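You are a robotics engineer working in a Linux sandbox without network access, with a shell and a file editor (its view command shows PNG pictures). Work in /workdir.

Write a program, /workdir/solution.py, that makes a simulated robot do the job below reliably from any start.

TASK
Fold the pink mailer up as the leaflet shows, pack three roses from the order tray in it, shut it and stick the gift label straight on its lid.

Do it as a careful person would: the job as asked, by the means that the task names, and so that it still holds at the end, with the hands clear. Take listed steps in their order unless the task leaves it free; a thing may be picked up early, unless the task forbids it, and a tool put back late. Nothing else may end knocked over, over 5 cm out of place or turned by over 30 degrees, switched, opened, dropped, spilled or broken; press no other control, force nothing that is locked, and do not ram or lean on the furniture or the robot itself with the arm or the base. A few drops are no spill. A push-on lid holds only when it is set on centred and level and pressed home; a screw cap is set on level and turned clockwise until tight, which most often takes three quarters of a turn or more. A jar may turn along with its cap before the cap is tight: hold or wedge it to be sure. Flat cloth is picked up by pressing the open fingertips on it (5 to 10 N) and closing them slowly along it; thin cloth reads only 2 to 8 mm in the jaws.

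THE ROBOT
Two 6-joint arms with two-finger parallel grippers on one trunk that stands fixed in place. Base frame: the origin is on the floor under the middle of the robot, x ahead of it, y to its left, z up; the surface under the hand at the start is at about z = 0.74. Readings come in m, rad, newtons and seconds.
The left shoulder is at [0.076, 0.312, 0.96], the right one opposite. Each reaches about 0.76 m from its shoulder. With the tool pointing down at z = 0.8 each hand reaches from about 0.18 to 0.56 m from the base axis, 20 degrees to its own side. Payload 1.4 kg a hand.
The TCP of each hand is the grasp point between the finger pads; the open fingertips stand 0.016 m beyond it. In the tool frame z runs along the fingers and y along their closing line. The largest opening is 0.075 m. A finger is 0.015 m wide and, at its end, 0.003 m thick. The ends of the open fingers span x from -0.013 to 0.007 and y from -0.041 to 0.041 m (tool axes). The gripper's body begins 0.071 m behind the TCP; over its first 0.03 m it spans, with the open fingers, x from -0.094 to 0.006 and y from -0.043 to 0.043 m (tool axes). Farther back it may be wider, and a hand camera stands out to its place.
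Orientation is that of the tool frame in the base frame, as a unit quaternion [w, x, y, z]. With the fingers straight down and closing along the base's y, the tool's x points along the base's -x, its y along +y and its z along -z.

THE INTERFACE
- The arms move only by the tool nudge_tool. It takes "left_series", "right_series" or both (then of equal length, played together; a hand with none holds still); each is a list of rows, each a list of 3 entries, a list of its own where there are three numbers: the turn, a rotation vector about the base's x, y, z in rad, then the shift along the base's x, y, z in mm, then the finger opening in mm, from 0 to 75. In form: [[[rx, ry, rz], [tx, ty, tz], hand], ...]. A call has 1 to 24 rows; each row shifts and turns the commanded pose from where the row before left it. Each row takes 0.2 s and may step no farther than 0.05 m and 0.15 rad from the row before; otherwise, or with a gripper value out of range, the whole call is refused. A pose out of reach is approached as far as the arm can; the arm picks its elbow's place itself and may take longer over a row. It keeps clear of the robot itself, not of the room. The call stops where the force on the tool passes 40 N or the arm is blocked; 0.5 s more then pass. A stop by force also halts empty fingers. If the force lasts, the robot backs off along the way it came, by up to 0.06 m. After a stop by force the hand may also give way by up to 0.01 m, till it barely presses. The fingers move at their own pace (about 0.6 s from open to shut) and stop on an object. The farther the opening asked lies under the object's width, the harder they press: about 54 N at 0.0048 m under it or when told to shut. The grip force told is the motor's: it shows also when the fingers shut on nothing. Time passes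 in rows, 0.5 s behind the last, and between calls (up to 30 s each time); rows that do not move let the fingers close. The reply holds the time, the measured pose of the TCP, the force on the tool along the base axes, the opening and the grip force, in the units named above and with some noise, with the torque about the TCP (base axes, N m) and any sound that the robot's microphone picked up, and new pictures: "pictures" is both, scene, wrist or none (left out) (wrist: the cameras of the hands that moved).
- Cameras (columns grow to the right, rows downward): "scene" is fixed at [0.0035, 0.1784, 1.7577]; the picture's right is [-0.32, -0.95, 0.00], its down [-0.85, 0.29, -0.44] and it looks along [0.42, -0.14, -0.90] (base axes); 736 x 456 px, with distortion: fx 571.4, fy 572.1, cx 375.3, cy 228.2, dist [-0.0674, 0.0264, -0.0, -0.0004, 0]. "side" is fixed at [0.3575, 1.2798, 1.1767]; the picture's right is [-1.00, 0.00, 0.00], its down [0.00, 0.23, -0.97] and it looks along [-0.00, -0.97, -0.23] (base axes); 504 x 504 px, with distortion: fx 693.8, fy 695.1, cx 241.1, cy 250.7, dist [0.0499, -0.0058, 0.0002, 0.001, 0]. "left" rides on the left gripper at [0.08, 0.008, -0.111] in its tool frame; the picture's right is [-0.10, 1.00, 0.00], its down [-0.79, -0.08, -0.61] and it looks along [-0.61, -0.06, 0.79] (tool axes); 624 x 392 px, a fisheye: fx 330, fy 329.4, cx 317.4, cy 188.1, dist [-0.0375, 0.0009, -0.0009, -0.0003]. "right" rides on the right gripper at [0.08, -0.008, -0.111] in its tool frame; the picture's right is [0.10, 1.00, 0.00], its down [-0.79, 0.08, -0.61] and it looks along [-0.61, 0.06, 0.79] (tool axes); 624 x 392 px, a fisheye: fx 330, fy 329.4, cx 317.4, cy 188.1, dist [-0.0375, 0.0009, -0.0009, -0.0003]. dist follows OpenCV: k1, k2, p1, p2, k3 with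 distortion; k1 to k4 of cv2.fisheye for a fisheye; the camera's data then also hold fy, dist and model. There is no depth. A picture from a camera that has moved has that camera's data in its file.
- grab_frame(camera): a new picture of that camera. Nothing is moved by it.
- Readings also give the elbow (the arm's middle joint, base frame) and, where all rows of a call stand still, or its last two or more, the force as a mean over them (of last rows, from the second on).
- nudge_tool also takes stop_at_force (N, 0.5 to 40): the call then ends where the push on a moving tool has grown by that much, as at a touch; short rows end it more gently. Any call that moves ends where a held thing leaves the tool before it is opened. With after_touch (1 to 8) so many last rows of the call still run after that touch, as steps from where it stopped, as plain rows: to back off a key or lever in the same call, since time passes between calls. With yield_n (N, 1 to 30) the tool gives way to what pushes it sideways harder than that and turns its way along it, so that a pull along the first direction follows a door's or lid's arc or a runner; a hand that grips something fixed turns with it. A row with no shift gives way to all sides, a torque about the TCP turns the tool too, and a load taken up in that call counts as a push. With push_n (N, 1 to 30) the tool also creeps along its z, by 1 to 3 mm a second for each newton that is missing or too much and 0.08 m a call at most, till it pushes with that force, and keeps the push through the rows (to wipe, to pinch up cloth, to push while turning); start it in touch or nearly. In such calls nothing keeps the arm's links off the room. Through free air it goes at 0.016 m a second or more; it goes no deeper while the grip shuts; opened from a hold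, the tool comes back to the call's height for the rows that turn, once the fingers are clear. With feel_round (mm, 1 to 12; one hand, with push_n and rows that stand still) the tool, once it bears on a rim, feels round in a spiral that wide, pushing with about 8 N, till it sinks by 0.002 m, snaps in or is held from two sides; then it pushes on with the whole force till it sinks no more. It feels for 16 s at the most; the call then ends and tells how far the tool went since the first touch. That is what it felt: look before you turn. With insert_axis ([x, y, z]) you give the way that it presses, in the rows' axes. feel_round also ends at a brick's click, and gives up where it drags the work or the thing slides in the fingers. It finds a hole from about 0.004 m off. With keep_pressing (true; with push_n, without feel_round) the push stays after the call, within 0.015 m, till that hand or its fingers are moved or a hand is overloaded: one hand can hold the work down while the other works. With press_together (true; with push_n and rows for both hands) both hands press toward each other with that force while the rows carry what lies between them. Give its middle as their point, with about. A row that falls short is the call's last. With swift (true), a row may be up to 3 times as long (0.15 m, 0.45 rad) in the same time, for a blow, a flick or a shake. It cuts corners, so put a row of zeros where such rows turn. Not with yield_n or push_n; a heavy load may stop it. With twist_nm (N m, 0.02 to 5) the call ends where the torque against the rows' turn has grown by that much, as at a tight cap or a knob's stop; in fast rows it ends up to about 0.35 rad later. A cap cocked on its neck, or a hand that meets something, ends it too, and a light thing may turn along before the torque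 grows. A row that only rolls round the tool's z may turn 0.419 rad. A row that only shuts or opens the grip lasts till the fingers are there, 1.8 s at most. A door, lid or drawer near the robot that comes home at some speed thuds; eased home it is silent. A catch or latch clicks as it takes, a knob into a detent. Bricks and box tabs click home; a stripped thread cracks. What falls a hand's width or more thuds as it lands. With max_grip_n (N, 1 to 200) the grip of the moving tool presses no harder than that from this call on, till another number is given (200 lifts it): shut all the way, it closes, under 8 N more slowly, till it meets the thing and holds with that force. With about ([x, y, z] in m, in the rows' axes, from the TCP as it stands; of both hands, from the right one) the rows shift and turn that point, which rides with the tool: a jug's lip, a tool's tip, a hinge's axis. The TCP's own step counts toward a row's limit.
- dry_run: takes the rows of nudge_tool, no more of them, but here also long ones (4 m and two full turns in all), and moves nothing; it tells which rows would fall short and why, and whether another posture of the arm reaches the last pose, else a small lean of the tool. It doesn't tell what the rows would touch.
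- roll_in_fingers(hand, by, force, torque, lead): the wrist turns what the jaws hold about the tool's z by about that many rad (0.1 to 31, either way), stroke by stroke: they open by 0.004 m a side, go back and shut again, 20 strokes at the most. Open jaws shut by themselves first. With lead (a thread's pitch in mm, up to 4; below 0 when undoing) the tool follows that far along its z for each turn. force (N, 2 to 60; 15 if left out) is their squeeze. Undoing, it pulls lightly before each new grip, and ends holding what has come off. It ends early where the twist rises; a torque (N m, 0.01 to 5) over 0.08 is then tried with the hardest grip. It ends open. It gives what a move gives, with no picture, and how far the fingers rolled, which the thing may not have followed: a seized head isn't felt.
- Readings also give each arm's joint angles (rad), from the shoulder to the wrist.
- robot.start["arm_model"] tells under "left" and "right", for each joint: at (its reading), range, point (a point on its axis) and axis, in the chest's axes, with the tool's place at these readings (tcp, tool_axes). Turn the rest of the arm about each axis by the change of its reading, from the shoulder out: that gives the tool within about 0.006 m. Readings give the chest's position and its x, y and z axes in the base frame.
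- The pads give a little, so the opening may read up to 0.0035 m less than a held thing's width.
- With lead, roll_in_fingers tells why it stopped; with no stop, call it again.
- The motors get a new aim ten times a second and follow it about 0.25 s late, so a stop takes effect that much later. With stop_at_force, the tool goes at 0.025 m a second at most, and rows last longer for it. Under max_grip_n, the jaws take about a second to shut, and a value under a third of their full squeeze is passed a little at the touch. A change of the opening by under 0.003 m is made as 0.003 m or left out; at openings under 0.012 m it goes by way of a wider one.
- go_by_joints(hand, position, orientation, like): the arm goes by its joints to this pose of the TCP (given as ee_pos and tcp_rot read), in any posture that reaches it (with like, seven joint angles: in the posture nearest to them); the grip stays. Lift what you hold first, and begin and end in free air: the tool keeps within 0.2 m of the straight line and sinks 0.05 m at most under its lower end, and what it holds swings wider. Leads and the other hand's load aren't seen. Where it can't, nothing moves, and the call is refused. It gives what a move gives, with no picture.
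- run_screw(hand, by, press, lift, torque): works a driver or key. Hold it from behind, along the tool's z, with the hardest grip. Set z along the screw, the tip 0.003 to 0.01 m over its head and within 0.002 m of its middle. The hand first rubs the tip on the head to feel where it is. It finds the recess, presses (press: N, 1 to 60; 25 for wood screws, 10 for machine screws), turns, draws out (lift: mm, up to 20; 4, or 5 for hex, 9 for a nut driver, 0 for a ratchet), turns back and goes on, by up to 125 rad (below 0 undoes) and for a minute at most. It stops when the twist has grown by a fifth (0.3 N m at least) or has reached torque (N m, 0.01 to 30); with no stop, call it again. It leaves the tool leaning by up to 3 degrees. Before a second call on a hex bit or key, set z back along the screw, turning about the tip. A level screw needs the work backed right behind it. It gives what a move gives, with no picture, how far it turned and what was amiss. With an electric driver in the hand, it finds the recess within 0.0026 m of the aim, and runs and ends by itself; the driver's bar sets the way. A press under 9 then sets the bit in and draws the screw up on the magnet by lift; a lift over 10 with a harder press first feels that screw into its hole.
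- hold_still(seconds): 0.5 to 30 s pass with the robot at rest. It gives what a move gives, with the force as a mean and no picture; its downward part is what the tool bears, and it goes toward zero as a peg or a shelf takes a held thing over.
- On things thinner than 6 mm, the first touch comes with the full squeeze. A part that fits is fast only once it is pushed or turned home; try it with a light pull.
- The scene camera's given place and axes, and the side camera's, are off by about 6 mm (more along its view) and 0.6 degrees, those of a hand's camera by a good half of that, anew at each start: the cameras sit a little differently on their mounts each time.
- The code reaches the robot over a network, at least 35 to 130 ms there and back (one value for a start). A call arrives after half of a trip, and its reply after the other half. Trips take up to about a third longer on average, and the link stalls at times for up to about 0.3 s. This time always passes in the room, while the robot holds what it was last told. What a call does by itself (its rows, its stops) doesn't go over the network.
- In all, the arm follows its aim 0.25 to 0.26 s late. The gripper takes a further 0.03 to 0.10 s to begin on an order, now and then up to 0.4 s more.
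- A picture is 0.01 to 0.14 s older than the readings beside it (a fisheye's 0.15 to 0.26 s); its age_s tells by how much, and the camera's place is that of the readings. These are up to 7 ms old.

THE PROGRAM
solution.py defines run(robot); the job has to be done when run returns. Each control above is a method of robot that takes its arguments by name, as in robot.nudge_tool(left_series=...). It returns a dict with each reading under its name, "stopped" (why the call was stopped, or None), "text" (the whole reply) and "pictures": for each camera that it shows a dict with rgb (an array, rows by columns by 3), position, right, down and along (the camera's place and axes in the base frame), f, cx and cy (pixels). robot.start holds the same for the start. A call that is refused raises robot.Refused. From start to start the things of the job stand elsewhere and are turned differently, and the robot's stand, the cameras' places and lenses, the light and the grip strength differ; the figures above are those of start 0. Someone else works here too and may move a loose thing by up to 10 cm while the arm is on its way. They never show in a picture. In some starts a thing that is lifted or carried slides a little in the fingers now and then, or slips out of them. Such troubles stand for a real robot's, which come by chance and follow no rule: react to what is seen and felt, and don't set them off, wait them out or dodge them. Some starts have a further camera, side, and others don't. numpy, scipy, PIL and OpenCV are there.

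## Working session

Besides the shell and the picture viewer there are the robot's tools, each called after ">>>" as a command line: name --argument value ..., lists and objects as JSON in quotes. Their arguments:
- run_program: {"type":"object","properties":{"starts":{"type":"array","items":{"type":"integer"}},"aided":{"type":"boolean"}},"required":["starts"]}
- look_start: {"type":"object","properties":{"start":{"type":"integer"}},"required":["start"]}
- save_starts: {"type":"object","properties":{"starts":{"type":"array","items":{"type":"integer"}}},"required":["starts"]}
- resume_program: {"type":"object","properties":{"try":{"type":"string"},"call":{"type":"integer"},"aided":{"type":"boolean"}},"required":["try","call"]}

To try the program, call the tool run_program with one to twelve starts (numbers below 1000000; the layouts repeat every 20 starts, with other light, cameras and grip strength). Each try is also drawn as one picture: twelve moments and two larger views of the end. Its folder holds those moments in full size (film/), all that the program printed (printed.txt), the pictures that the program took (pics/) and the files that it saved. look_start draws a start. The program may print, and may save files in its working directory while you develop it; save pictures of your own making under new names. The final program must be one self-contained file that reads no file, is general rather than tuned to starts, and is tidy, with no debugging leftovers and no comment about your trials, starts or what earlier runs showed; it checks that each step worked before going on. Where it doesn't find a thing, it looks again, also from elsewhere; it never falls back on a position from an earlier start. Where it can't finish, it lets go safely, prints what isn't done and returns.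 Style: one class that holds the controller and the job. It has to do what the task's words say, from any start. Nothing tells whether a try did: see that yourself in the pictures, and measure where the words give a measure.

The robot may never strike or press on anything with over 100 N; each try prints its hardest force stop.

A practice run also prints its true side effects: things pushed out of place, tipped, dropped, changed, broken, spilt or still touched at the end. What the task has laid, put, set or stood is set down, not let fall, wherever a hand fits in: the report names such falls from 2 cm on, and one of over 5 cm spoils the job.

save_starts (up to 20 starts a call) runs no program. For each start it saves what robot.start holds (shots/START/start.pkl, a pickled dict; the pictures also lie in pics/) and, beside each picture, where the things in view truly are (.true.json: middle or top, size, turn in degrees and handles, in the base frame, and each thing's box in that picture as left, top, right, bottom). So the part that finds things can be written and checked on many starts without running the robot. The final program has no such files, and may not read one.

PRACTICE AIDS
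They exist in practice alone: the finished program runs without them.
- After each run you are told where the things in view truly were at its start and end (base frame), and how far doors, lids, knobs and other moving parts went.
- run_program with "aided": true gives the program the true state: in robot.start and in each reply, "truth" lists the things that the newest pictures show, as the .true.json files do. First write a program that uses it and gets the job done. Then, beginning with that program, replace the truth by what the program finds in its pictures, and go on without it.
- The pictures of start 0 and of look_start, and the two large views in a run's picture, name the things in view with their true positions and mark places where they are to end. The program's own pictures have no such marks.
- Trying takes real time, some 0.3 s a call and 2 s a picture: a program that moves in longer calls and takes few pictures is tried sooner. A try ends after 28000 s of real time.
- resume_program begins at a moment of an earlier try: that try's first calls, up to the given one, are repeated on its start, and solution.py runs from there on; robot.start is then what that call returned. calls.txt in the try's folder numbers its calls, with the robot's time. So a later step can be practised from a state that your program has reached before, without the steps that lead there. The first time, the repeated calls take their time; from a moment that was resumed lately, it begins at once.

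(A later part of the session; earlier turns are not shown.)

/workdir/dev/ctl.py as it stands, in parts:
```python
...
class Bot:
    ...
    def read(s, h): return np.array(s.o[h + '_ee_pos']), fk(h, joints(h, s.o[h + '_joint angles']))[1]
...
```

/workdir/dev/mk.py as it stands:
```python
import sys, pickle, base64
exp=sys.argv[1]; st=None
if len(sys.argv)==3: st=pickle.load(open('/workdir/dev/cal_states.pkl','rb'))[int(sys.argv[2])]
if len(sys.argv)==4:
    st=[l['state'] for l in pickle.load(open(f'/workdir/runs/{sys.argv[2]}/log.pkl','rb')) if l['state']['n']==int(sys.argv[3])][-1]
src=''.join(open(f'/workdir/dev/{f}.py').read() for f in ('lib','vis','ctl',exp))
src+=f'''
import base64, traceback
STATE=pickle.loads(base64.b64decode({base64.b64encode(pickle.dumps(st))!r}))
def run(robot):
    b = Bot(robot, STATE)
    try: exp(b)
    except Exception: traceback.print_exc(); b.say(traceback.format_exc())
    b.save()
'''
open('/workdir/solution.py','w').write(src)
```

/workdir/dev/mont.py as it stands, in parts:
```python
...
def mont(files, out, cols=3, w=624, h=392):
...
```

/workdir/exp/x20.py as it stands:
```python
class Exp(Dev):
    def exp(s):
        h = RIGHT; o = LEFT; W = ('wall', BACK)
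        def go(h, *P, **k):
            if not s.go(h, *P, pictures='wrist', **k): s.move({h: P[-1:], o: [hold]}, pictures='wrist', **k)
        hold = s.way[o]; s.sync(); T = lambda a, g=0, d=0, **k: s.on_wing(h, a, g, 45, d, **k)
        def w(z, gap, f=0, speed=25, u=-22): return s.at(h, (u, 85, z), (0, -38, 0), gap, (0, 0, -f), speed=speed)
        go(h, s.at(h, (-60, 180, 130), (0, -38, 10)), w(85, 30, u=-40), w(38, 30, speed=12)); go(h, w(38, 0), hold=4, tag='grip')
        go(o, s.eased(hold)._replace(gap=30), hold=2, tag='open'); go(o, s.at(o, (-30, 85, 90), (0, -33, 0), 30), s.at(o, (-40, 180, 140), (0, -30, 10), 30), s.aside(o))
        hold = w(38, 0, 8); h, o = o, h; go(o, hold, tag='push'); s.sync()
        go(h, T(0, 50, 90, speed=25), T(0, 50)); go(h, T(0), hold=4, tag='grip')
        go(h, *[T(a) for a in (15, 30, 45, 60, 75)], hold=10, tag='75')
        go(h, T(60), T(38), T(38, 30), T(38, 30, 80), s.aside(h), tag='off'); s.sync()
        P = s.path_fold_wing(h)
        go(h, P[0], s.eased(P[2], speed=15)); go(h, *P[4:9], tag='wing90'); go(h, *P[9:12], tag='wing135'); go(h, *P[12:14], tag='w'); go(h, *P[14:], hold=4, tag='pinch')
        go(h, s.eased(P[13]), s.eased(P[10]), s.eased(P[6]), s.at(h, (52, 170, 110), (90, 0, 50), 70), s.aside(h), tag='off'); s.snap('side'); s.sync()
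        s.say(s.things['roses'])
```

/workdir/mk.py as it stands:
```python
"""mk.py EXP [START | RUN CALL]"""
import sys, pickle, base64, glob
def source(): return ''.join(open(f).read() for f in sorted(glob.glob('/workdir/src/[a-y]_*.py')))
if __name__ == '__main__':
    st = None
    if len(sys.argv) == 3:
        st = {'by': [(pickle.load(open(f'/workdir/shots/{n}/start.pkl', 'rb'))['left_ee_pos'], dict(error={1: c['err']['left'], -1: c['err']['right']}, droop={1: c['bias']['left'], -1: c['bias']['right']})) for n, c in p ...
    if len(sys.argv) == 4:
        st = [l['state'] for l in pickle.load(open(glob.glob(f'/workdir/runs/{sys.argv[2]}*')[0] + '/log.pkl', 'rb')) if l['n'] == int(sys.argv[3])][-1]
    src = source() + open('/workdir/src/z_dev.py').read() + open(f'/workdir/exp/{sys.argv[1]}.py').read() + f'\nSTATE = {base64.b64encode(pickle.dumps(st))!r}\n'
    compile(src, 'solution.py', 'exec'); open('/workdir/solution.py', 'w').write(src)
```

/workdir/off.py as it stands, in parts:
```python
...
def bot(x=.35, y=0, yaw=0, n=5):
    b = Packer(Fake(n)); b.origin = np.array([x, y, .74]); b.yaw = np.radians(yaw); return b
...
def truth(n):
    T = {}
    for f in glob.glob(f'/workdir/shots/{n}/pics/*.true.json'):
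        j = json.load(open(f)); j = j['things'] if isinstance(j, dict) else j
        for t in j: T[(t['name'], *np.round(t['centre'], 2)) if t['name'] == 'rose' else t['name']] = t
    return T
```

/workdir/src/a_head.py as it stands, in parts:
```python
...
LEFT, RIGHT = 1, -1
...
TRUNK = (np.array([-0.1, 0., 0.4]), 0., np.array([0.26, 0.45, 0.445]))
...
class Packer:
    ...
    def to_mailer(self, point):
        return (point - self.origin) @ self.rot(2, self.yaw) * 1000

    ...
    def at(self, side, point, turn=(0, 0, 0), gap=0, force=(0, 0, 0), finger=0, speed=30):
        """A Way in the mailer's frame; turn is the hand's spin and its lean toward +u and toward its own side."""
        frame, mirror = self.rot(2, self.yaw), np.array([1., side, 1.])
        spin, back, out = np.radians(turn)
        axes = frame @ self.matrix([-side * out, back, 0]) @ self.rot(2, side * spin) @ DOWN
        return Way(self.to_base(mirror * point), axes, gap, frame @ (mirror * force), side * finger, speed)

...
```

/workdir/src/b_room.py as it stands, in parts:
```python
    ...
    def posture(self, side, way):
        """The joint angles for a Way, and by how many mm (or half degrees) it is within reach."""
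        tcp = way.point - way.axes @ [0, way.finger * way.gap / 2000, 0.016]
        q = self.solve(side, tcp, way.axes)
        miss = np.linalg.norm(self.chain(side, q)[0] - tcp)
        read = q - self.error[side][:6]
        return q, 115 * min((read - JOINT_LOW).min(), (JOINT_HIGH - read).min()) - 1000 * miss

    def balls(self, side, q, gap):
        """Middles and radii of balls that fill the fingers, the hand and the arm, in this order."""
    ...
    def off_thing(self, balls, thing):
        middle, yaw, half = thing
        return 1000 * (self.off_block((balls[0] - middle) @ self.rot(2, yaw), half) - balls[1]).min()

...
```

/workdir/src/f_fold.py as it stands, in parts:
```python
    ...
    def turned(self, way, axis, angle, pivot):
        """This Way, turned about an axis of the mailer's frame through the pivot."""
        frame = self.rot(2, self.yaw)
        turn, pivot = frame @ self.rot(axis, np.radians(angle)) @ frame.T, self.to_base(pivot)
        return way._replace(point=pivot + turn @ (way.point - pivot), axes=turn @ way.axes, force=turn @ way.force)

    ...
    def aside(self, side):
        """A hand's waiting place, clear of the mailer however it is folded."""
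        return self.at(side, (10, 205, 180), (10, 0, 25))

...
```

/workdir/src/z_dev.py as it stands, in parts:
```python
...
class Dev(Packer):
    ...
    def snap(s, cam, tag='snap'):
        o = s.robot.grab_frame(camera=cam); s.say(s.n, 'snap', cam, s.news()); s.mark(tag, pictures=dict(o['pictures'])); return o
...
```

>>> resume_program --try "065_start5" --call 232 --aided true

```text
start 5: the program ran to its end; ended at 621 s after 9 calls; force stops 0; side effects: none; picture: runs/066_start5/film.png
truly, at the start (base frame, m): pink mailer middle [0.375, -0.074, 0.741], turned -93.0 degrees; rose middle [0.431, 0.299, 0.769], turned -173.0 degrees; pink mailer inside top [0.379, -0.075, 0.743], turned -93.0 degrees; rose middle [0.396, 0.232, 0.769], turned 117.0 degrees; rose middle [0.507, 0.288, 0.769], turned -103.0 degrees; gift label middle [0.42, -0.405, 0.815], turned -66.0 degrees; pink mailer front wall middle [0.293, -0.07, 0.741], turned to -0.0 degrees (shut 90.0, open 0.0); pink mailer right front ear middle [0.288, -0.178, 0.741], turned to -0.0 degrees (shut 90.0, open 0.0); pink mailer right outer wall middle [0.369, -0.191, 0.741], turned to 0.0 degrees (shut 90.0, open 0.0); pink mailer right wall top middle [0.367, -0.223, 0.741], turned to -0.0 degrees (shut 90.0, open 0.0); pink mailer right inner wall middle [0.365, -0.254, 0.741], turned to -0.0 degrees (shut 90.0, open 0.0); pink mailer back wall middle [0.458, -0.079, 0.741], turned to -0.0 degrees (shut 90.0, open 0.0); pink mailer right back ear middle [0.45, -0.187, 0.741], turned to 0.0 degrees (shut 90.0, open 0.0); pink mailer left front ear middle [0.3, 0.038, 0.741], turned to -0.0 degrees (shut 90.0, open 0.0); pink mailer left outer wall middle [0.381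, 0.043, 0.741], turned to 0.0 degrees (shut 90.0, open 0.0); pink mailer left wall top middle [0.383, 0.074, 0.741], turned to -0.0 degrees (shut 90.0, open 0.0)
truly, at the end (base frame, m): pink mailer middle [0.402, 0.023, 0.741], turned -94.0 degrees; gift label middle [0.42, -0.405, 0.815], turned -66.0 degrees; label feeder middle [0.461, -0.387, 0.777], turned -66.0 degrees; order tray middle [0.441, 0.28, 0.746], turned -63.0 degrees; pink mailer left wall top middle [0.408, 0.108, 0.799], turned to 80.8 degrees (shut 90.0, open 0.0); pink mailer left outer wall middle [0.408, 0.111, 0.77], turned to 89.6 degrees (shut 90.0, open 0.0); pink mailer left inner wall middle [0.408, 0.104, 0.772], turned to 98.4 degrees (shut 90.0, open 0.0); pink mailer left lid wing middle [0.408, 0.099, 0.776], turned to 93.1 degrees (shut 90.0, open 0.0); pink mailer right outer wall middle [0.396, -0.065, 0.77], turned to 89.6 degrees (shut 90.0, open 0.0); pink mailer right wall top middle [0.396, -0.062, 0.799], turned to 80.8 degrees (shut 90.0, open 0.0); pink mailer right front ear middle [0.366, -0.06, 0.769], turned to 89.5 degrees (shut 90.0, open 0.0); pink mailer right inner wall middle [0.397, -0.058, 0.772], turned to 98.4 degrees (shut 90.0, open 0.0); pink mailer lid middle [0.403, 0.023, 0.796], turned to 91.2 degrees (shut 90.0, open 0.0); pink mailer front wall middle [0.348, 0.027, 0.77], turned to 89.2 degrees (shut 90.0, open 0.0); pink mailer tuck flap middle [0.351, 0.027, 0.769], turned to 88.3 degrees (shut 90.0, open 0.0); pink mailer back wall middle [0.455, 0.019, 0.77], turned to 91.2 degrees (shut 90.0, open 0.0)
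truly, parts that move: pink mailer front wall turns from 90 (shut) to 0 (open) degrees: -0 at the start, -0 to 89.4 on the way, 89.2 at the end; pink mailer right front ear turns from 90 (shut) to 0 (open) degrees: -0 at the start, -0 to 89.5 on the way, 89.5 at the end; pink mailer right outer wall turns from 90 (shut) to 0 (open) degrees: 0 at the start, 0 to 89.6 on the way, 89.6 at the end; pink mailer right wall top turns from 90 (shut) to 0 (open) degrees: -0 at the start, -0 to 80.8 on the way, 80.8 at the end; pink mailer right inner wall turns from 90 (shut) to 0 (open) degrees: -0 at the start, -0 to 98.4 on the way, 98.4 at the end; pink mailer back wall turns from 90 (shut) to 0 (open) degrees: -0 at the start, -0 to 91.3 on the way, 91.2 at the end; pink mailer right back ear turns from 90 (shut) to 0 (open) degrees: 0 at the start, 0 to 0 on the way, 0 at the end; pink mailer left front ear turns from 90 (shut) to 0 (open) degrees: -0 at the start, -0 to -0 on the way, -0 at the end
```

```bash
cd /workdir && cut -c1-900 runs/066*/log.txt; C=3 S=1 ./mo right 3
```

```text
233 near(l:6 lfe:4 lbe:5 low:0 lwt:-1 liw:2 llw:6) l [-3,85,111] d=[-3,2,0] F=[0,0,-3] g=0.0 
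234 near() l [-42,261,198] d=[-2,1,-2] F=[0,-1,-2] g=0.0 
235 near() r [11,-206,179] d=[1,-1,-1] F=[-1,1,-2] g=0.0 fw=90
236 snap scene 
{'name': 'gift label', 'centre': [0.42, -0.405, 0.815], 'size': [0.05, 0.075, 0.0], 'yaw': -66.0, 'tilt': 0, 'foot_top_z': [0.815, 0.816]}
[('label feeder', {'name': 'label feeder', 'centre': [0.461, -0.387, 0.777], 'size': [0.12, 0.118, 0.075], 'yaw': -66.0, 'tilt': 0, 'foot_top_z': [0.74, 0.815]}), ('order tray', {'name': 'order tray', 'centre': [0.441, 0.28, 0.746], 'size': [0.16, 0.22, 0.013], 'yaw': -63.0, 'tilt': 0, 'foot_top_z': [0.74, 0.753]}), ('mailer leaflet', {'name': 'mailer leaflet', 'centre': [0.749, 0.017, 0.873], 'size': [0.42, 0.193, 0.265], 'yaw': -95.0, 'tilt': 0, 'foot_top_z': [0.74, 1.005]})]
237 above r [-20,1,79] d=[0,1,-1] F=[3,-1,0] g=75.0 box=(158,398,-28,0) fw=89
238 above r [-19,-1,28] d=[1,-1,3] F=[0,0,2] g=75.0 
239 side r [-33,59,-5] d=[-3,-1,-5] F=[1,0,2] g=62.1 
240 snap scene 
241 snap side 
```

View /workdir/tmp/a.png

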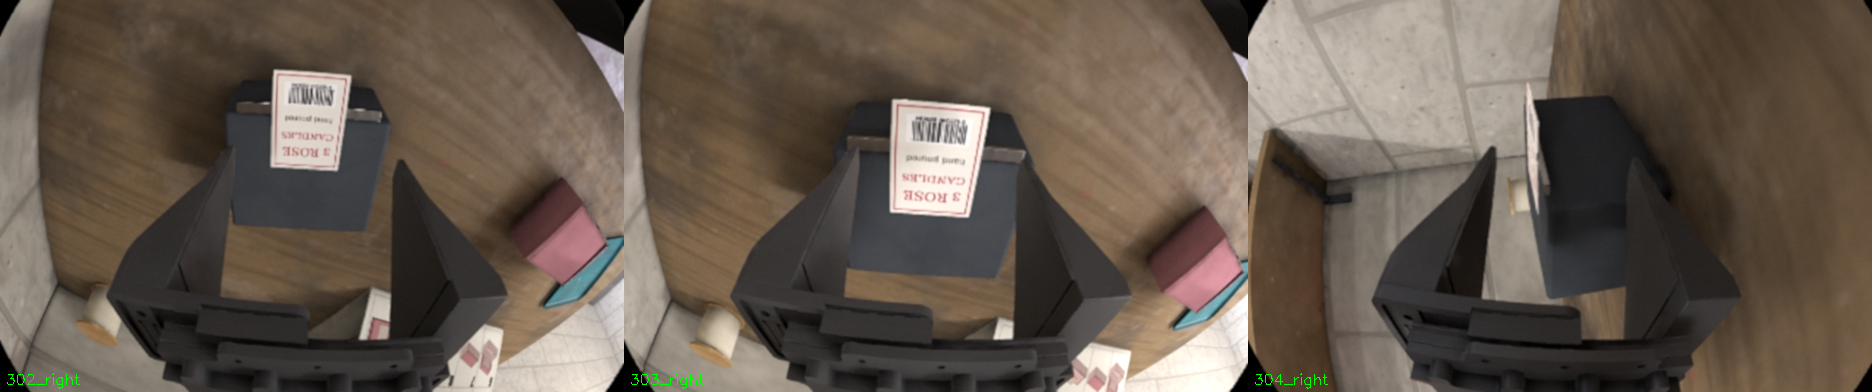

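```bash
cd /workdir && cat > tmp/t1.py <<'E'
from off import *
def row(b, p):
    o = ''
    for spin in (90, -90):
        o += ' |'
        for lean in (45, 55, 65, 75):
            w = b.at(-1, p, (spin, -lean, 0), 30); q, m = b.posture(-1, w); B = b.balls(-1, q, 30)
            o += f' {m:4.0f}/{b.off_thing(B, TRUNK):3.0f}/{1000 * (B[0][:, 2] - B[1] - .74).min():2.0f}'
    return o
for n in range(20):
    T = truth(n); t = T.get('gift label')
    if t: b = bot(*t['centre'][:2], t['yaw'] + 90); print(n, t['centre'][:2], t['yaw'] + 90, row(b, (-25, 0, 75)))
for x, y, yaw in ((.40, .02, 0), (.40, -.05, 0), (.36, -.05, 0), (.44, 0, 0), (.40, 0, 20), (.40, 0, -20)):
    print(x, y, yaw, row(bot(x, y, yaw), (-25, 0, 68)))
E
./py tmp/t1.py
```

```text
0 [0.432, -0.339] -33.0  |    3/123/63    7/ 93/61   12/ 52/59  -52/  6/52 |   65/121/63   53/103/61   45/ 88/59   13/ 47/52
1 [0.436, -0.343] 30.0  |   84/125/63   74/107/61   63/ 92/59   47/ 61/52 |  -25/124/63  -22/ 94/61  -12/ 65/59   -7/ 20/52
2 [0.563, -0.477] 9.0  |  118/234/63  105/201/61   93/167/59   60/136/52 |    6/216/63   12/175/61   21/136/59   29/104/52
3 [0.41, -0.498] 9.0  |   98/115/63   81/ 95/61   63/ 78/59   47/ 60/52 |  -29/106/63  -24/ 75/61  -14/ 46/59    6/ 15/52
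4 [0.436, -0.37] 23.0  |   80/128/63   69/109/61   61/ 90/59   43/ 46/52 |  -15/121/63  -11/ 90/61   -2/ 60/59  -20/ 13/52
5 [0.42, -0.405] 24.0  |   90/113/63   77/ 93/61   58/ 77/59   40/ 59/52 |  -38/110/63  -35/ 78/61  -26/ 48/59   -6/ 22/52
6 [0.389, -0.422] -21.0  |   23/ 86/63    7/ 59/61  -26/ 26/59  -93/ -5/52 |   24/ 88/63    8/ 67/61  -23/ 41/59  -90/ -1/52
7 [0.434, -0.478] -6.0  |   72/130/63   58/ 99/61   49/ 57/59   -0/ 12/52 |   25/127/63   28/ 93/61   17/ 49/59  -40/  5/52
8 [0.408, -0.345] 24.0  |   63/102/63   53/ 82/61   45/ 66/59   31/ 31/52 |  -12/101/63   -9/ 70/61   -0/ 39/59  -49/ 10/52
9 [0.401, -0.432] 25.0  |   92/ 96/63   71/ 76/61   51/ 59/59   32/ 48/52 |  -59/ 96/63  -60/ 68/61  -56/ 39/59  -39/ 17/52
10 [0.499, -0.465] 12.0  |  110/195/63   94/165/61   80/126/59   54/ 89/52 |   -7/171/63   -1/132/61    9/ 90/59   13/ 51/52
11 [0.516, -0.229] -22.0  |   -3/181/63    3/140/61   13/ 98/59    6/ 61/52 |  112/203/63   96/175/61   82/136/59   47/101/52
12 [0.543, -0.332] -16.0  |   41/191/63   43/147/61   40/107/59   -6/ 75/52 |   92/213/63   81/170/61   57/131/59   12/100/52
13 [0.571, -0.368] -20.0  |   41/213/63   43/171/61   46/132/59    8/103/52 |   91/236/63   86/199/61   67/161/59   24/133/52
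14 [0.388, -0.384] 2.0  |   35/ 92/63   22/ 61/61   14/ 28/59  -43/ -3/52 |   13/ 90/63   -2/ 59/61  -46/ 26/59 -117/ -6/52
15 [0.405, -0.322] -11.0  |   17/ 99/63    1/ 67/61  -42/ 34/59 -110/ -2/52 |   27/109/63   12/ 78/61   -7/ 44/59  -75/  1/52
16 [0.519, -0.353] 18.0  |  102/206/63   88/165/61   77/125/59   29/ 91/52 |   13/178/63   18/135/61   26/ 93/59   -6/ 57/52
17 [0.474, -0.327] 2.0  |   56/152/63   41/108/61   23/ 64/59  -31/ 23/52 |   49/147/63   34/102/61   10/ 58/59  -45/ 16/52
18 [0.505, -0.383] 7.0  |   87/182/63   73/139/61   58/ 97/59   10/ 62/52 |   30/167/63   33/123/61   31/ 80/59  -19/ 43/52
19 [0.402, -0.279] -8.0  |   15/ 98/63   -1/ 65/61  -46/ 33/59 -116/ -1/52 |   31/106/63   16/ 73/61    6/ 41/59  -61/  4/52
0.4 0.02 0  |  -37/ 94/56  -32/ 61/54  -20/ 29/52    2/  2/45 |   98/ 94/56   80/ 61/54   62/ 29/52   47/  2/45
0.4 -0.05 0  |  -20/ 94/56  -15/ 61/54   -4/ 29/52    4/  2/45 |  103/ 94/56   85/ 61/54   68/ 29/52   54/  2/45
0.36 -0.05 0  |  -34/ 66/56  -31/ 39/54  -21/ 11/52   -1/-20/45 |   95/ 66/56   78/ 39/54   60/ 11/52   43/-20/45
0.44 0 0  |  -21/123/56  -15/ 91/54   -3/ 61/52   15/ 20/45 |  104/123/56   87/ 91/54   71/ 61/52   58/ 30/45
0.4 0 20  |   20/ 94/56   25/ 74/54   31/ 43/52  -18/ -1/45 |   92/ 90/56   78/ 59/54   64/ 27/52   16/ -2/45
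0.4 0 -20  |  -96/ 90/56 -101/ 59/54 -104/ 27/52 -105/ -1/45 |   87/ 94/56   67/ 74/54   47/ 50/52   26/ 28/45
```

```bash
cd /workdir && cat > tmp/t1.py <<'E'
from off import *
def row(b, p, lean=65):
    o = ''
    for spin in (90, -90):
        o += ' |'
        for g in range(-75, 91, 15):
            w = b.turned(b.at(-1, p, (spin, 0, g), 30), 1, -lean, p); q, m = b.posture(-1, w); B = b.balls(-1, q, 30)
            o += f' {max(-9, min(m, b.off_thing(B, TRUNK))):3.0f}'
    return o
for n in range(20):
    T = truth(n); t = T.get('gift label')
    if t: b = bot(*t['centre'][:2], t['yaw'] + 90); print(f'{n:2}', row(b, (-25, 0, 75)))
for x, y, yaw in ((.40, .02, 0), (.40, -.05, 0), (.36, -.05, 0), (.44, 0, 0), (.40, 0, 20), (.40, 0, -20)):
    print('  ', row(bot(x, y, yaw), (-25, 0, 68)), x, y, yaw)
E
./py tmp/t1.py
```

```text
 0  |  -9  -9  -9  -9  -9  12  -9  -9  -9   6  20  -9 |  -9  -9  31  39  52  45  19  -9  -9  -9  -9  -9
 1  |  -9  -9  -9  -4  38  63  46  42  -9  -9  -9  -9 |  -9  -9  -9  -9  -9  -9  -9  -9  -9  -9  -9  -9
 2  |  26  28  35  49  72  93  63  41  -9  -9  -9  -9 |  38  42  42  38  32  21  -0  -9  -9  -9  -9  -9
 3  |  -9  -9  -9  11  50  63  46  42  -9  -9  -9  -9 |  -9  -9  -9  -9   9  -9  -9  -9  -9  -9  -9  -9
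 4  |  -9  -9  -9  -8  35  61  47  40  -0  -9  -9  -9 |  -6  -9  -9  -9  -9  -2  -9  -9  -9  -9  -9  -9
 5  |  -9  -9  -9   3  42  58  44  45  -9  -9  -9  -9 |  -9  -9  -9  -9  -1  -9  -9  -9  -9  -9  -9  -9
 6  |  -9  -9  -9   4  -9  -9  10  31  35  22  -9  -9 |  -9  23  34  41  15  -9  -9  -3  -5  -9  -9  -9
 7  |  17   9  -6  -2  19  49  67  43  32  -9  -9  -9 |  13  43  23   7   2  17  14  -9  -9  -9  -9  -9
 8  |  -9  -9  -9  -9  19  45  47  41  15  -9  -9  -9 |   4  -9  -9  -9  -9  -0  -9  -9  -9  -9  -9  -9
 9  |  -9  -9  -9  16  50  51  45  24  -9  -9  -9  -9 |  -9  -9  -9  -9  -8  -9  -9  -9  -9  -9  -9  -9
10  |  -7  -3   7  29  60  80  54  39  -9  -9  -9  -9 |  21  16  12  14  25   9  -9  -9  -9  -9  -9  -9
11  |  -9  -9  -9  -9  -9  13  26  12  12  18  24   0 |  -9  -9  -9  39  55  82  54  24   5  -4  -6  -9
12  |  -9  -9  -9  15  35  40  38  47  65  37  10  -9 |  -9  -9  33  57  84  57  39  33  39  44  -9  -9
13  |  -9  -9  -9  18  36  46  49  57  66  40  11  -9 |  -9  -9  34  59  91  67  51  44  48  49  12  -9
14  |  -9  15  -9  -9  -9  14  40  40  34   2  -9  -9 |  10  26  21  -9  -9  -9   1  -9  -9  -9  -9  -9
15  |  -9  -9  -9   7  -9  -9  -9  23  42  20  14  -9 |  -9  30  31  49  25  -7  -9  -9  10  -9  -9  -9
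16  |  16   9   9  21  44  77  64  42  33  -9  -9  -9 |  27  37  25  19  24  26   4  -9  -9  -9  -9  -9
17  |  -9  -9  36  13   9  23  49  61  34  23  -9  -9 |   7  23  49  44  21  10  18  27  -9  -9  -9  -9
18  |  17  28  15  17  32  58  75  47  31  -9  -9  -9 |  14  44  40  26  22  31  22  -9  -9  -9  -9  -9
19  |  -9  -9  -9  -9  -6  -9  -9   3  41  22  16  -9 |  -9  20  32  44  32   6  -9  -9  -9  -9  -9  -9
    |  -9  -9  -9  -9  -9  -9   7   9  -5  -8  -7  -9 |  -9  -9  -9  16  37  29  27  30   6  -9  -9  -9 0.4 0.02 0
    |  -9  -9  -9  -9  -9  -4  10  -9  -9  -9  -7  -9 |  -9  -9  -9  40  37  29  27  11  -9  -9  -9  -9 0.4 -0.05 0
    |  -9  -9  -9  -9  -9  -9   1  -9  -9  -9  -9  -9 |  -9  -9  -9  19   8  11  11   4  -9  -9  -9  -9 0.36 -0.05 0
    |  -9  -9  -9  -9  -9  -3  17  16   7   8  10  -2 |  -9  -9  -9  40  49  61  57  37  11  -5  -9  -9 0.44 0 0
    |  -9  -9  -9  -9  12  31  16  16  27  44  20  -9 |  -9  -9  32  23  21  27  33  13   6  12  26  -9 0.4 0 20
    |  -9  -9  -9  -9  -9  -9  -9  -8  -9  -9  -9  -9 |  -9  -9  -9  -9   8  47  34  25  20  -9  -9  -9 0.4 0 -20
```

```bash
cd /workdir && cat > exp/x27.py <<'E'
class Exp(Dev):
    def news(s):
        t = s.things['gift label']; f = s.things['label feeder']
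        return f"L={s.to_mailer(np.array(t['centre'])).round().tolist()} {t['yaw'] + 90 - np.degrees(s.yaw):.0f} tilt {t['tilt']} {t['size']} {t['foot_top_z']} F={f['centre']}"
    def exp(s):
        def go(h, *P, **k):
            k['pictures'] = 'wrist' if 'tag' in k else 'none'
            if not s.go(h, *P, **k): s.go(h, P[-1], **k)
        h = RIGHT; s.box = (np.array([.402, .023, .74]), np.radians(-4))
        def G(u, z, gap=0, lean=60, speed=10):
            return s.turned(s.at(h, (u, 0, z), (90, 0, 25), gap, speed=speed), 1, -lean, (u, 0, z))
        go(h, s.at(h, (-60, 0, 70), (45, -25, 10), 30), G(-70, 25, 24, speed=25), G(-24, -1, 24), tag='straddle'); s.snap('side')
        go(h, G(-24, -1), hold=5, max_grip_n=30, tag='grip'); s.snap('side')
        for u, z in ((-23, 8), (-21, 17), (-17, 28), (-12, 45), (-12, 80)):
            go(h, G(u, z, speed=4), tag='peel'); s.snap('side')
        s.origin, s.yaw = s.box
        go(h, G(-25, 130, speed=25), tag='over'); s.snap('side')
E
python3 mk.py x27 066 237
```

```text
(no output)
```

>>> resume_program --try "066_start5" --call 237 --aided true

```text
start 5: the program ran to its end; ended at 637 s after 16 calls; force stops 0; side effects: gift label is still touched; picture: runs/067_start5/film.png
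truly, at the start (base frame, m): pink mailer middle [0.375, -0.074, 0.741], turned -93.0 degrees; rose middle [0.431, 0.299, 0.769], turned -173.0 degrees; pink mailer inside top [0.379, -0.075, 0.743], turned -93.0 degrees; rose middle [0.396, 0.232, 0.769], turned 117.0 degrees; rose middle [0.507, 0.288, 0.769], turned -103.0 degrees; gift label middle [0.42, -0.405, 0.815], turned -66.0 degrees; pink mailer front wall middle [0.293, -0.07, 0.741], turned to -0.0 degrees (shut 90.0, open 0.0); pink mailer right front ear middle [0.288, -0.178, 0.741], turned to -0.0 degrees (shut 90.0, open 0.0); pink mailer right outer wall middle [0.369, -0.191, 0.741], turned to 0.0 degrees (shut 90.0, open 0.0); pink mailer right wall top middle [0.367, -0.223, 0.741], turned to -0.0 degrees (shut 90.0, open 0.0); pink mailer right inner wall middle [0.365, -0.254, 0.741], turned to -0.0 degrees (shut 90.0, open 0.0); pink mailer back wall middle [0.458, -0.079, 0.741], turned to -0.0 degrees (shut 90.0, open 0.0); pink mailer right back ear middle [0.45, -0.187, 0.741], turned to 0.0 degrees (shut 90.0, open 0.0); pink mailer left front ear middle [0.3, 0.038, 0.741], turned to -0.0 degrees (shut 90.0, open 0.0); pink mailer left outer wall middle [0.381, 0.043, 0.741], turned to 0.0 degrees (shut 90.0, open 0.0); pink mailer left wall top middle [0.383, 0.074, 0.741], turned to -0.0 degrees (shut 90.0, open 0.0)
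truly, at the end (base frame, m): pink mailer middle [0.402, 0.023, 0.741], turned -94.0 degrees; gift label middle [0.402, 0.022, 0.859], turned -94.0 degrees; pink mailer lid middle [0.403, 0.023, 0.796], turned to 91.2 degrees (shut 90.0, open 0.0); pink mailer front wall middle [0.348, 0.027, 0.77], turned to 89.2 degrees (shut 90.0, open 0.0); pink mailer tuck flap middle [0.351, 0.027, 0.769], turned to 88.3 degrees (shut 90.0, open 0.0); pink mailer right wall top middle [0.396, -0.062, 0.799], turned to 80.8 degrees (shut 90.0, open 0.0); pink mailer left wall top middle [0.408, 0.108, 0.799], turned to 80.8 degrees (shut 90.0, open 0.0); pink mailer right lid wing middle [0.397, -0.052, 0.776], turned to 93.8 degrees (shut 90.0, open 0.0); pink mailer right inner wall middle [0.397, -0.058, 0.772], turned to 98.4 degrees (shut 90.0, open 0.0); pink mailer left lid wing middle [0.408, 0.099, 0.776], turned to 93.1 degrees (shut 90.0, open 0.0); pink mailer back wall middle [0.455, 0.019, 0.77], turned to 91.2 degrees (shut 90.0, open 0.0); pink mailer right outer wall middle [0.396, -0.065, 0.77], turned to 89.6 degrees (shut 90.0, open 0.0); pink mailer left inner wall middle [0.408, 0.104, 0.772], turned to 98.4 degrees (shut 90.0, open 0.0); pink mailer left outer wall middle [0.408, 0.111, 0.77], turned to 89.6 degrees (shut 90.0, open 0.0); order tray middle [0.441, 0.28, 0.746], turned -63.0 degrees; mailer leaflet middle [0.749, 0.017, 0.873], turned -95.0 degrees
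truly, parts that move: pink mailer front wall turns from 90 (shut) to 0 (open) degrees: -0 at the start, -0 to 89.2 on the way, 89.2 at the end; pink mailer right front ear turns from 90 (shut) to 0 (open) degrees: -0 at the start, -0 to -0 on the way, -0 at the end; pink mailer right outer wall turns from 90 (shut) to 0 (open) degrees: 0 at the start, 0 to 89.6 on the way, 89.6 at the end; pink mailer right wall top turns from 90 (shut) to 0 (open) degrees: -0 at the start, -0 to 80.8 on the way, 80.8 at the end; pink mailer right inner wall turns from 90 (shut) to 0 (open) degrees: -0 at the start, -0 to 98.4 on the way, 98.4 at the end; pink mailer back wall turns from 90 (shut) to 0 (open) degrees: -0 at the start, -0 to 91.2 on the way, 91.2 at the end; pink mailer right back ear turns from 90 (shut) to 0 (open) degrees: 0 at the start, 0 to 0 on the way, 0 at the end; pink mailer left front ear turns from 90 (shut) to 0 (open) degrees: -0 at the start, -0 to -0 on the way, -0 at the end
```

```bash
cd /workdir && ./lg 1 | grep -v snap; cat > tmp/m.py <<'E'
import sys, glob, cv2; sys.path.insert(0, '/workdir/dev'); from mont import mont
r = sorted(glob.glob('/workdir/runs/*'))[-1]; f = sorted(glob.glob(r + '/pics/*side.png'))[-8:]
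mont([cv2.imread(x)[175:255, 215:335] for x in f[:-1]] + [cv2.imread(f[-1])[180:300, 150:330]], '/workdir/tmp/a.png', 4, 360, 240)
E
python3 tmp/m.py
```

```text
067_start5
238 straddle r [-27,1,-3] d=[-3,1,-2] F=[-1,2,1] g=27.0 L=[0.0,0.0,0.0] -0 tilt 0 [0.05,0.075,0.0] [0.815,0.816] F=[0.461,-0.387,0.777]
240 grip r [-23,1,10] d=[1,1,11] F=[-3,1,4] g=0.3 L=[3.0,-1.0,7.0] -2 tilt 3 [0.05,0.075,0.0] [0.815,0.83] F=[0.461,-0.387,0.777]
242 peel r [-23,1,11] d=[0,1,3] F=[-1,-2,-2] g=0.3 L=[3.0,-1.0,8.0] -2 tilt 5 [0.05,0.075,0.0] [0.815,0.831] F=[0.461,-0.387,0.777]
244 peel r [-19,-2,21] d=[2,-2,4] F=[-1,-1,-2] g=0.3 L=[7.0,-4.0,12.0] -1 tilt 17 [0.05,0.075,0.0] [0.815,0.839] F=[0.461,-0.387,0.777]
246 peel r [-15,-3,30] d=[2,-3,2] F=[-2,0,-2] g=0.3 L=[8.0,-5.0,17.0] -1 tilt 27 [0.05,0.075,0.0] [0.815,0.849] F=[0.461,-0.387,0.777]
248 peel r [-10,-3,48] d=[2,-3,3] F=[0,0,-2] g=0.3 L=[12.0,-5.0,32.0] -1 tilt 33 [0.05,0.075,0.0] [0.826,0.867] F=[0.461,-0.387,0.777]
250 peel r [-10,-2,82] d=[2,-2,2] F=[-1,1,-3] g=0.3 L=[12.0,-5.0,66.0] -1 tilt 33 [0.05,0.075,0.0] [0.861,0.901] F=[0.461,-0.387,0.777]
252 over r [-24,2,133] d=[1,2,3] F=[-1,-3,1] g=0.3 L=[-1.0,-1.0,119.0] 0 tilt 33 [0.05,0.075,0.0] [0.838,0.88] F=[0.461,-0.387,0.777]
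```

View /workdir/tmp/a.png

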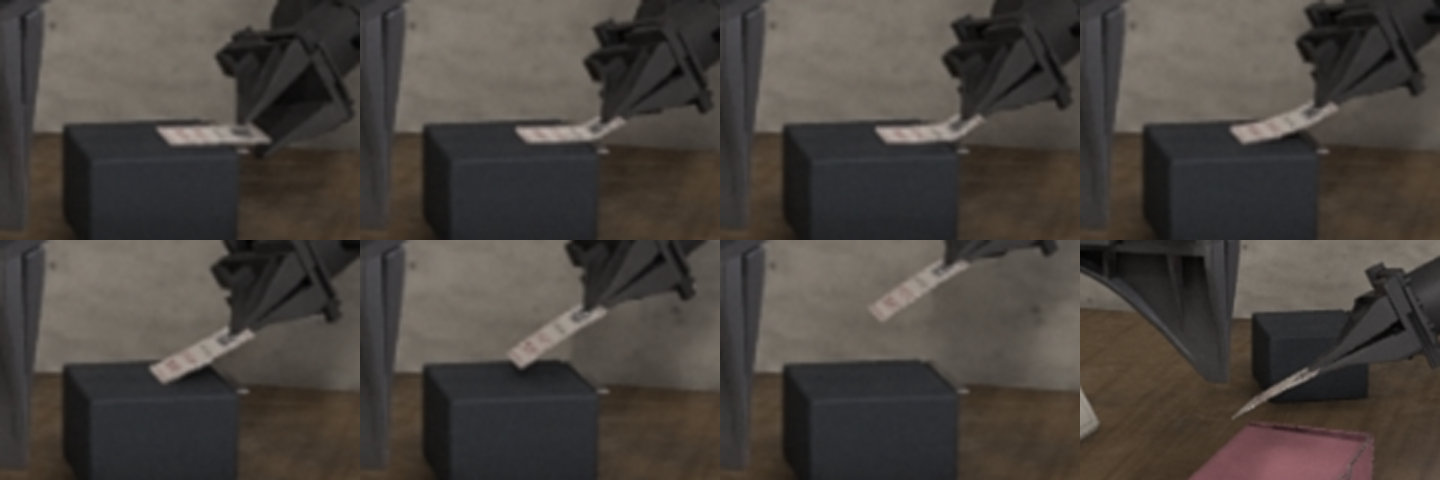

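```bash
cd /workdir && python3 - <<'E'
s = open('exp/x27.py').read()
s = s[:s.index("        go(h, s.at(h, (-60, 0, 70)")] + """        o = LEFT
        def P(u, v, z, f=0, gap=24, speed=15): return s.at(o, (u, v, z), (0, 5, 20), gap, (0, 0, -f), speed=speed)
        go(h, G(-13, 100), G(-13, 93, speed=4), tag='touch'); go(h, G(-18, 80, speed=4), G(-21, 69, speed=4), tag='lay'); s.snap('side')
        go(o, P(20, 120, 130, speed=30), P(22, 0, 90), tag='near'); go(o, P(22, 0, 64), P(22, 0, 63, 6, speed=4), hold=3, tag='press'); s.snap('side')
        go(h, G(-21, 71, 12), hold=3, tag='open'); s.snap('side')
        go(h, G(-33, 74, 12, speed=3), tag='draw'); s.snap('side');  go(h, G(-48, 76, 12, speed=3), tag='draw'); s.snap('side')
        go(h, G(-60, 100, 12), s.at(h, (-60, 150, 150), (45, -30, 25)), s.aside(h), tag='away'); s.snap('side')
        go(o, P(22, 0, 64), P(22, 0, 90), tag='up'); s.snap('side')
        for u in (0, -15, -30): go(o, P(u, 0, 80), P(u, 0, 64), P(u, 0, 63, 6, speed=4), P(u, 0, 63, 6), P(u, 0, 63, 6), P(u, 0, 64), P(u, 0, 80), tag='dab')
        go(o, P(0, 0, 120, gap=75), tag='see'); s.snap('side'); go(o, s.aside(o))
"""
open('exp/x28.py', 'w').write(s)
E
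python3 mk.py x28 067 253
```

```text
(no output)
```

>>> resume_program --try "067_start5" --call 253 --aided true

```text
start 5: the program ran to its end; ended at 674 s after 22 calls; force stops 0; side effects: none; picture: runs/068_start5/film.png
truly, at the start (base frame, m): pink mailer middle [0.375, -0.074, 0.741], turned -93.0 degrees; rose middle [0.431, 0.299, 0.769], turned -173.0 degrees; pink mailer inside top [0.379, -0.075, 0.743], turned -93.0 degrees; rose middle [0.396, 0.232, 0.769], turned 117.0 degrees; rose middle [0.507, 0.288, 0.769], turned -103.0 degrees; gift label middle [0.42, -0.405, 0.815], turned -66.0 degrees; pink mailer front wall middle [0.293, -0.07, 0.741], turned to -0.0 degrees (shut 90.0, open 0.0); pink mailer right front ear middle [0.288, -0.178, 0.741], turned to -0.0 degrees (shut 90.0, open 0.0); pink mailer right outer wall middle [0.369, -0.191, 0.741], turned to 0.0 degrees (shut 90.0, open 0.0); pink mailer right wall top middle [0.367, -0.223, 0.741], turned to -0.0 degrees (shut 90.0, open 0.0); pink mailer right inner wall middle [0.365, -0.254, 0.741], turned to -0.0 degrees (shut 90.0, open 0.0); pink mailer back wall middle [0.458, -0.079, 0.741], turned to -0.0 degrees (shut 90.0, open 0.0); pink mailer right back ear middle [0.45, -0.187, 0.741], turned to 0.0 degrees (shut 90.0, open 0.0); pink mailer left front ear middle [0.3, 0.038, 0.741], turned to -0.0 degrees (shut 90.0, open 0.0); pink mailer left outer wall middle [0.381, 0.043, 0.741], turned to 0.0 degrees (shut 90.0, open 0.0); pink mailer left wall top middle [0.383, 0.074, 0.741], turned to -0.0 degrees (shut 90.0, open 0.0)
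truly, at the end (base frame, m): pink mailer middle [0.402, 0.023, 0.741], turned -94.0 degrees; gift label middle [0.406, 0.017, 0.798], turned -94.0 degrees; pink mailer left wall top middle [0.408, 0.108, 0.799], turned to 80.8 degrees (shut 90.0, open 0.0); pink mailer right wall top middle [0.396, -0.062, 0.799], turned to 80.8 degrees (shut 90.0, open 0.0); order tray middle [0.441, 0.28, 0.746], turned -63.0 degrees; pink mailer left outer wall middle [0.408, 0.111, 0.77], turned to 89.6 degrees (shut 90.0, open 0.0); pink mailer right outer wall middle [0.396, -0.065, 0.77], turned to 89.6 degrees (shut 90.0, open 0.0); pink mailer left inner wall middle [0.408, 0.104, 0.772], turned to 98.4 degrees (shut 90.0, open 0.0); pink mailer left lid wing middle [0.408, 0.099, 0.775], turned to 93.1 degrees (shut 90.0, open 0.0); pink mailer right inner wall middle [0.396, -0.058, 0.772], turned to 98.4 degrees (shut 90.0, open 0.0); pink mailer right lid wing middle [0.397, -0.052, 0.775], turned to 93.8 degrees (shut 90.0, open 0.0); pink mailer left front ear middle [0.377, 0.11, 0.769], turned to 89.6 degrees (shut 90.0, open 0.0); pink mailer lid middle [0.402, 0.023, 0.796], turned to 91.4 degrees (shut 90.0, open 0.0); label feeder middle [0.461, -0.387, 0.777], turned -66.0 degrees; pink mailer back wall middle [0.455, 0.019, 0.77], turned to 91.2 degrees (shut 90.0, open 0.0); pink mailer tuck flap middle [0.351, 0.027, 0.769], turned to 88.2 degrees (shut 90.0, open 0.0)
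truly, parts that move: pink mailer front wall turns from 90 (shut) to 0 (open) degrees: -0 at the start, -0 to 89.3 on the way, 89.3 at the end; pink mailer right front ear turns from 90 (shut) to 0 (open) degrees: -0 at the start, -0 to 89.5 on the way, 89.5 at the end; pink mailer right outer wall turns from 90 (shut) to 0 (open) degrees: 0 at the start, 0 to 89.6 on the way, 89.6 at the end; pink mailer right wall top turns from 90 (shut) to 0 (open) degrees: -0 at the start, -0 to 80.8 on the way, 80.8 at the end; pink mailer right inner wall turns from 90 (shut) to 0 (open) degrees: -0 at the start, -0 to 98.4 on the way, 98.4 at the end; pink mailer back wall turns from 90 (shut) to 0 (open) degrees: -0 at the start, -0 to 91.2 on the way, 91.2 at the end; pink mailer right back ear turns from 90 (shut) to 0 (open) degrees: 0 at the start, 0 to 0 on the way, 0 at the end; pink mailer left front ear turns from 90 (shut) to 0 (open) degrees: -0 at the start, -0 to 89.6 on the way, 89.6 at the end
```

```bash
cd /workdir && ./lg 1 | grep -v snap | sed 's/F=.0.461.*//; s/.0.05,0.075,0.0.//'; cat > tmp/m.py <<'E'
import sys, glob, cv2; sys.path.insert(0, '/workdir/dev'); from mont import mont
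r = sorted(glob.glob('/workdir/runs/*'))[-1]; f = sorted(glob.glob(r + '/pics/*side.png'))[-8:]; g = sorted(glob.glob(r + '/pics/*left.png'))
mont([cv2.imread(x)[220:320, 150:300] for x in f] + [cv2.imread(g[i])[40:280, 130:490] for i in (-7, -5, -2, -1)], '/workdir/tmp/a.png', 4, 360, 240)
E
python3 tmp/m.py
```

```text
068_start5
254 touch r [-13,0,91] d=[0,0,-2] F=[-2,-1,2] g=0.3 L=[11.0,-3.0,79.0] 0 tilt 30  [0.8,0.839] 
255 lay r [-21,-2,67] d=[0,-2,-2] F=[1,0,3] g=0.3 L=[6.0,-5.0,66.0] 0 tilt 2  [0.799,0.814] 
257 near l [19,3,91] d=[-3,3,1] F=[-6,3,-1] g=24.0 L=[6.0,-5.0,66.0] 0 tilt 2  [0.799,0.814] 
258 press l [14,4,63] d=[-8,4,0] F=[2,1,10] g=23.8 L=[6.0,-5.0,66.0] 0 tilt 4  [0.798,0.814] 
260 open r [-19,-2,69] d=[2,-2,-2] F=[2,2,-4] g=12.2 L=[5.0,-6.0,64.0] 0 tilt 2  [0.798,0.81] 
262 draw r [-32,1,74] d=[1,1,0] F=[2,0,-4] g=12.2 L=[4.0,-6.0,59.0] 0 tilt 2  [0.798,0.801] 
264 draw r [-47,-1,75] d=[1,-1,-1] F=[1,1,-4] g=12.2 L=[4.0,-6.0,59.0] 0 tilt 2  [0.798,0.801] 
266 away r [13,-205,179] d=[3,0,-1] F=[-6,1,-1] g=0.9 L=[4.0,-6.0,59.0] 0 tilt 2  [0.798,0.801] 
268 up l [19,2,86] d=[-3,2,-4] F=[0,0,-4] g=24.0 L=[4.0,-6.0,58.0] 0 tilt 3  [0.796,0.8] 
270 dab l [-2,4,76] d=[-2,4,-4] F=[0,0,-3] g=24.0 L=[4.0,-6.0,58.0] 0 tilt 3  [0.796,0.8] 
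271 dab l [-18,2,77] d=[-3,2,-3] F=[-1,0,-2] g=24.0 L=[4.0,-6.0,58.0] 0 tilt 3  [0.796,0.8] 
272 dab l [-33,4,76] d=[-3,4,-4] F=[0,0,-2] g=24.0 L=[4.0,-6.0,58.0] 0 tilt 3  [0.796,0.8] 
273 see l [-2,2,119] d=[-2,2,-1] F=[-6,2,-1] g=72.6 L=[4.0,-6.0,58.0] 0 tilt 3  [0.796,0.8] 
275 near() l [7,207,178] d=[-3,2,-2] F=[-5,-2,-1] g=0.0 L=[4.0,-6.0,58.0] 0 tilt 3  [0.796,0.8] 
```

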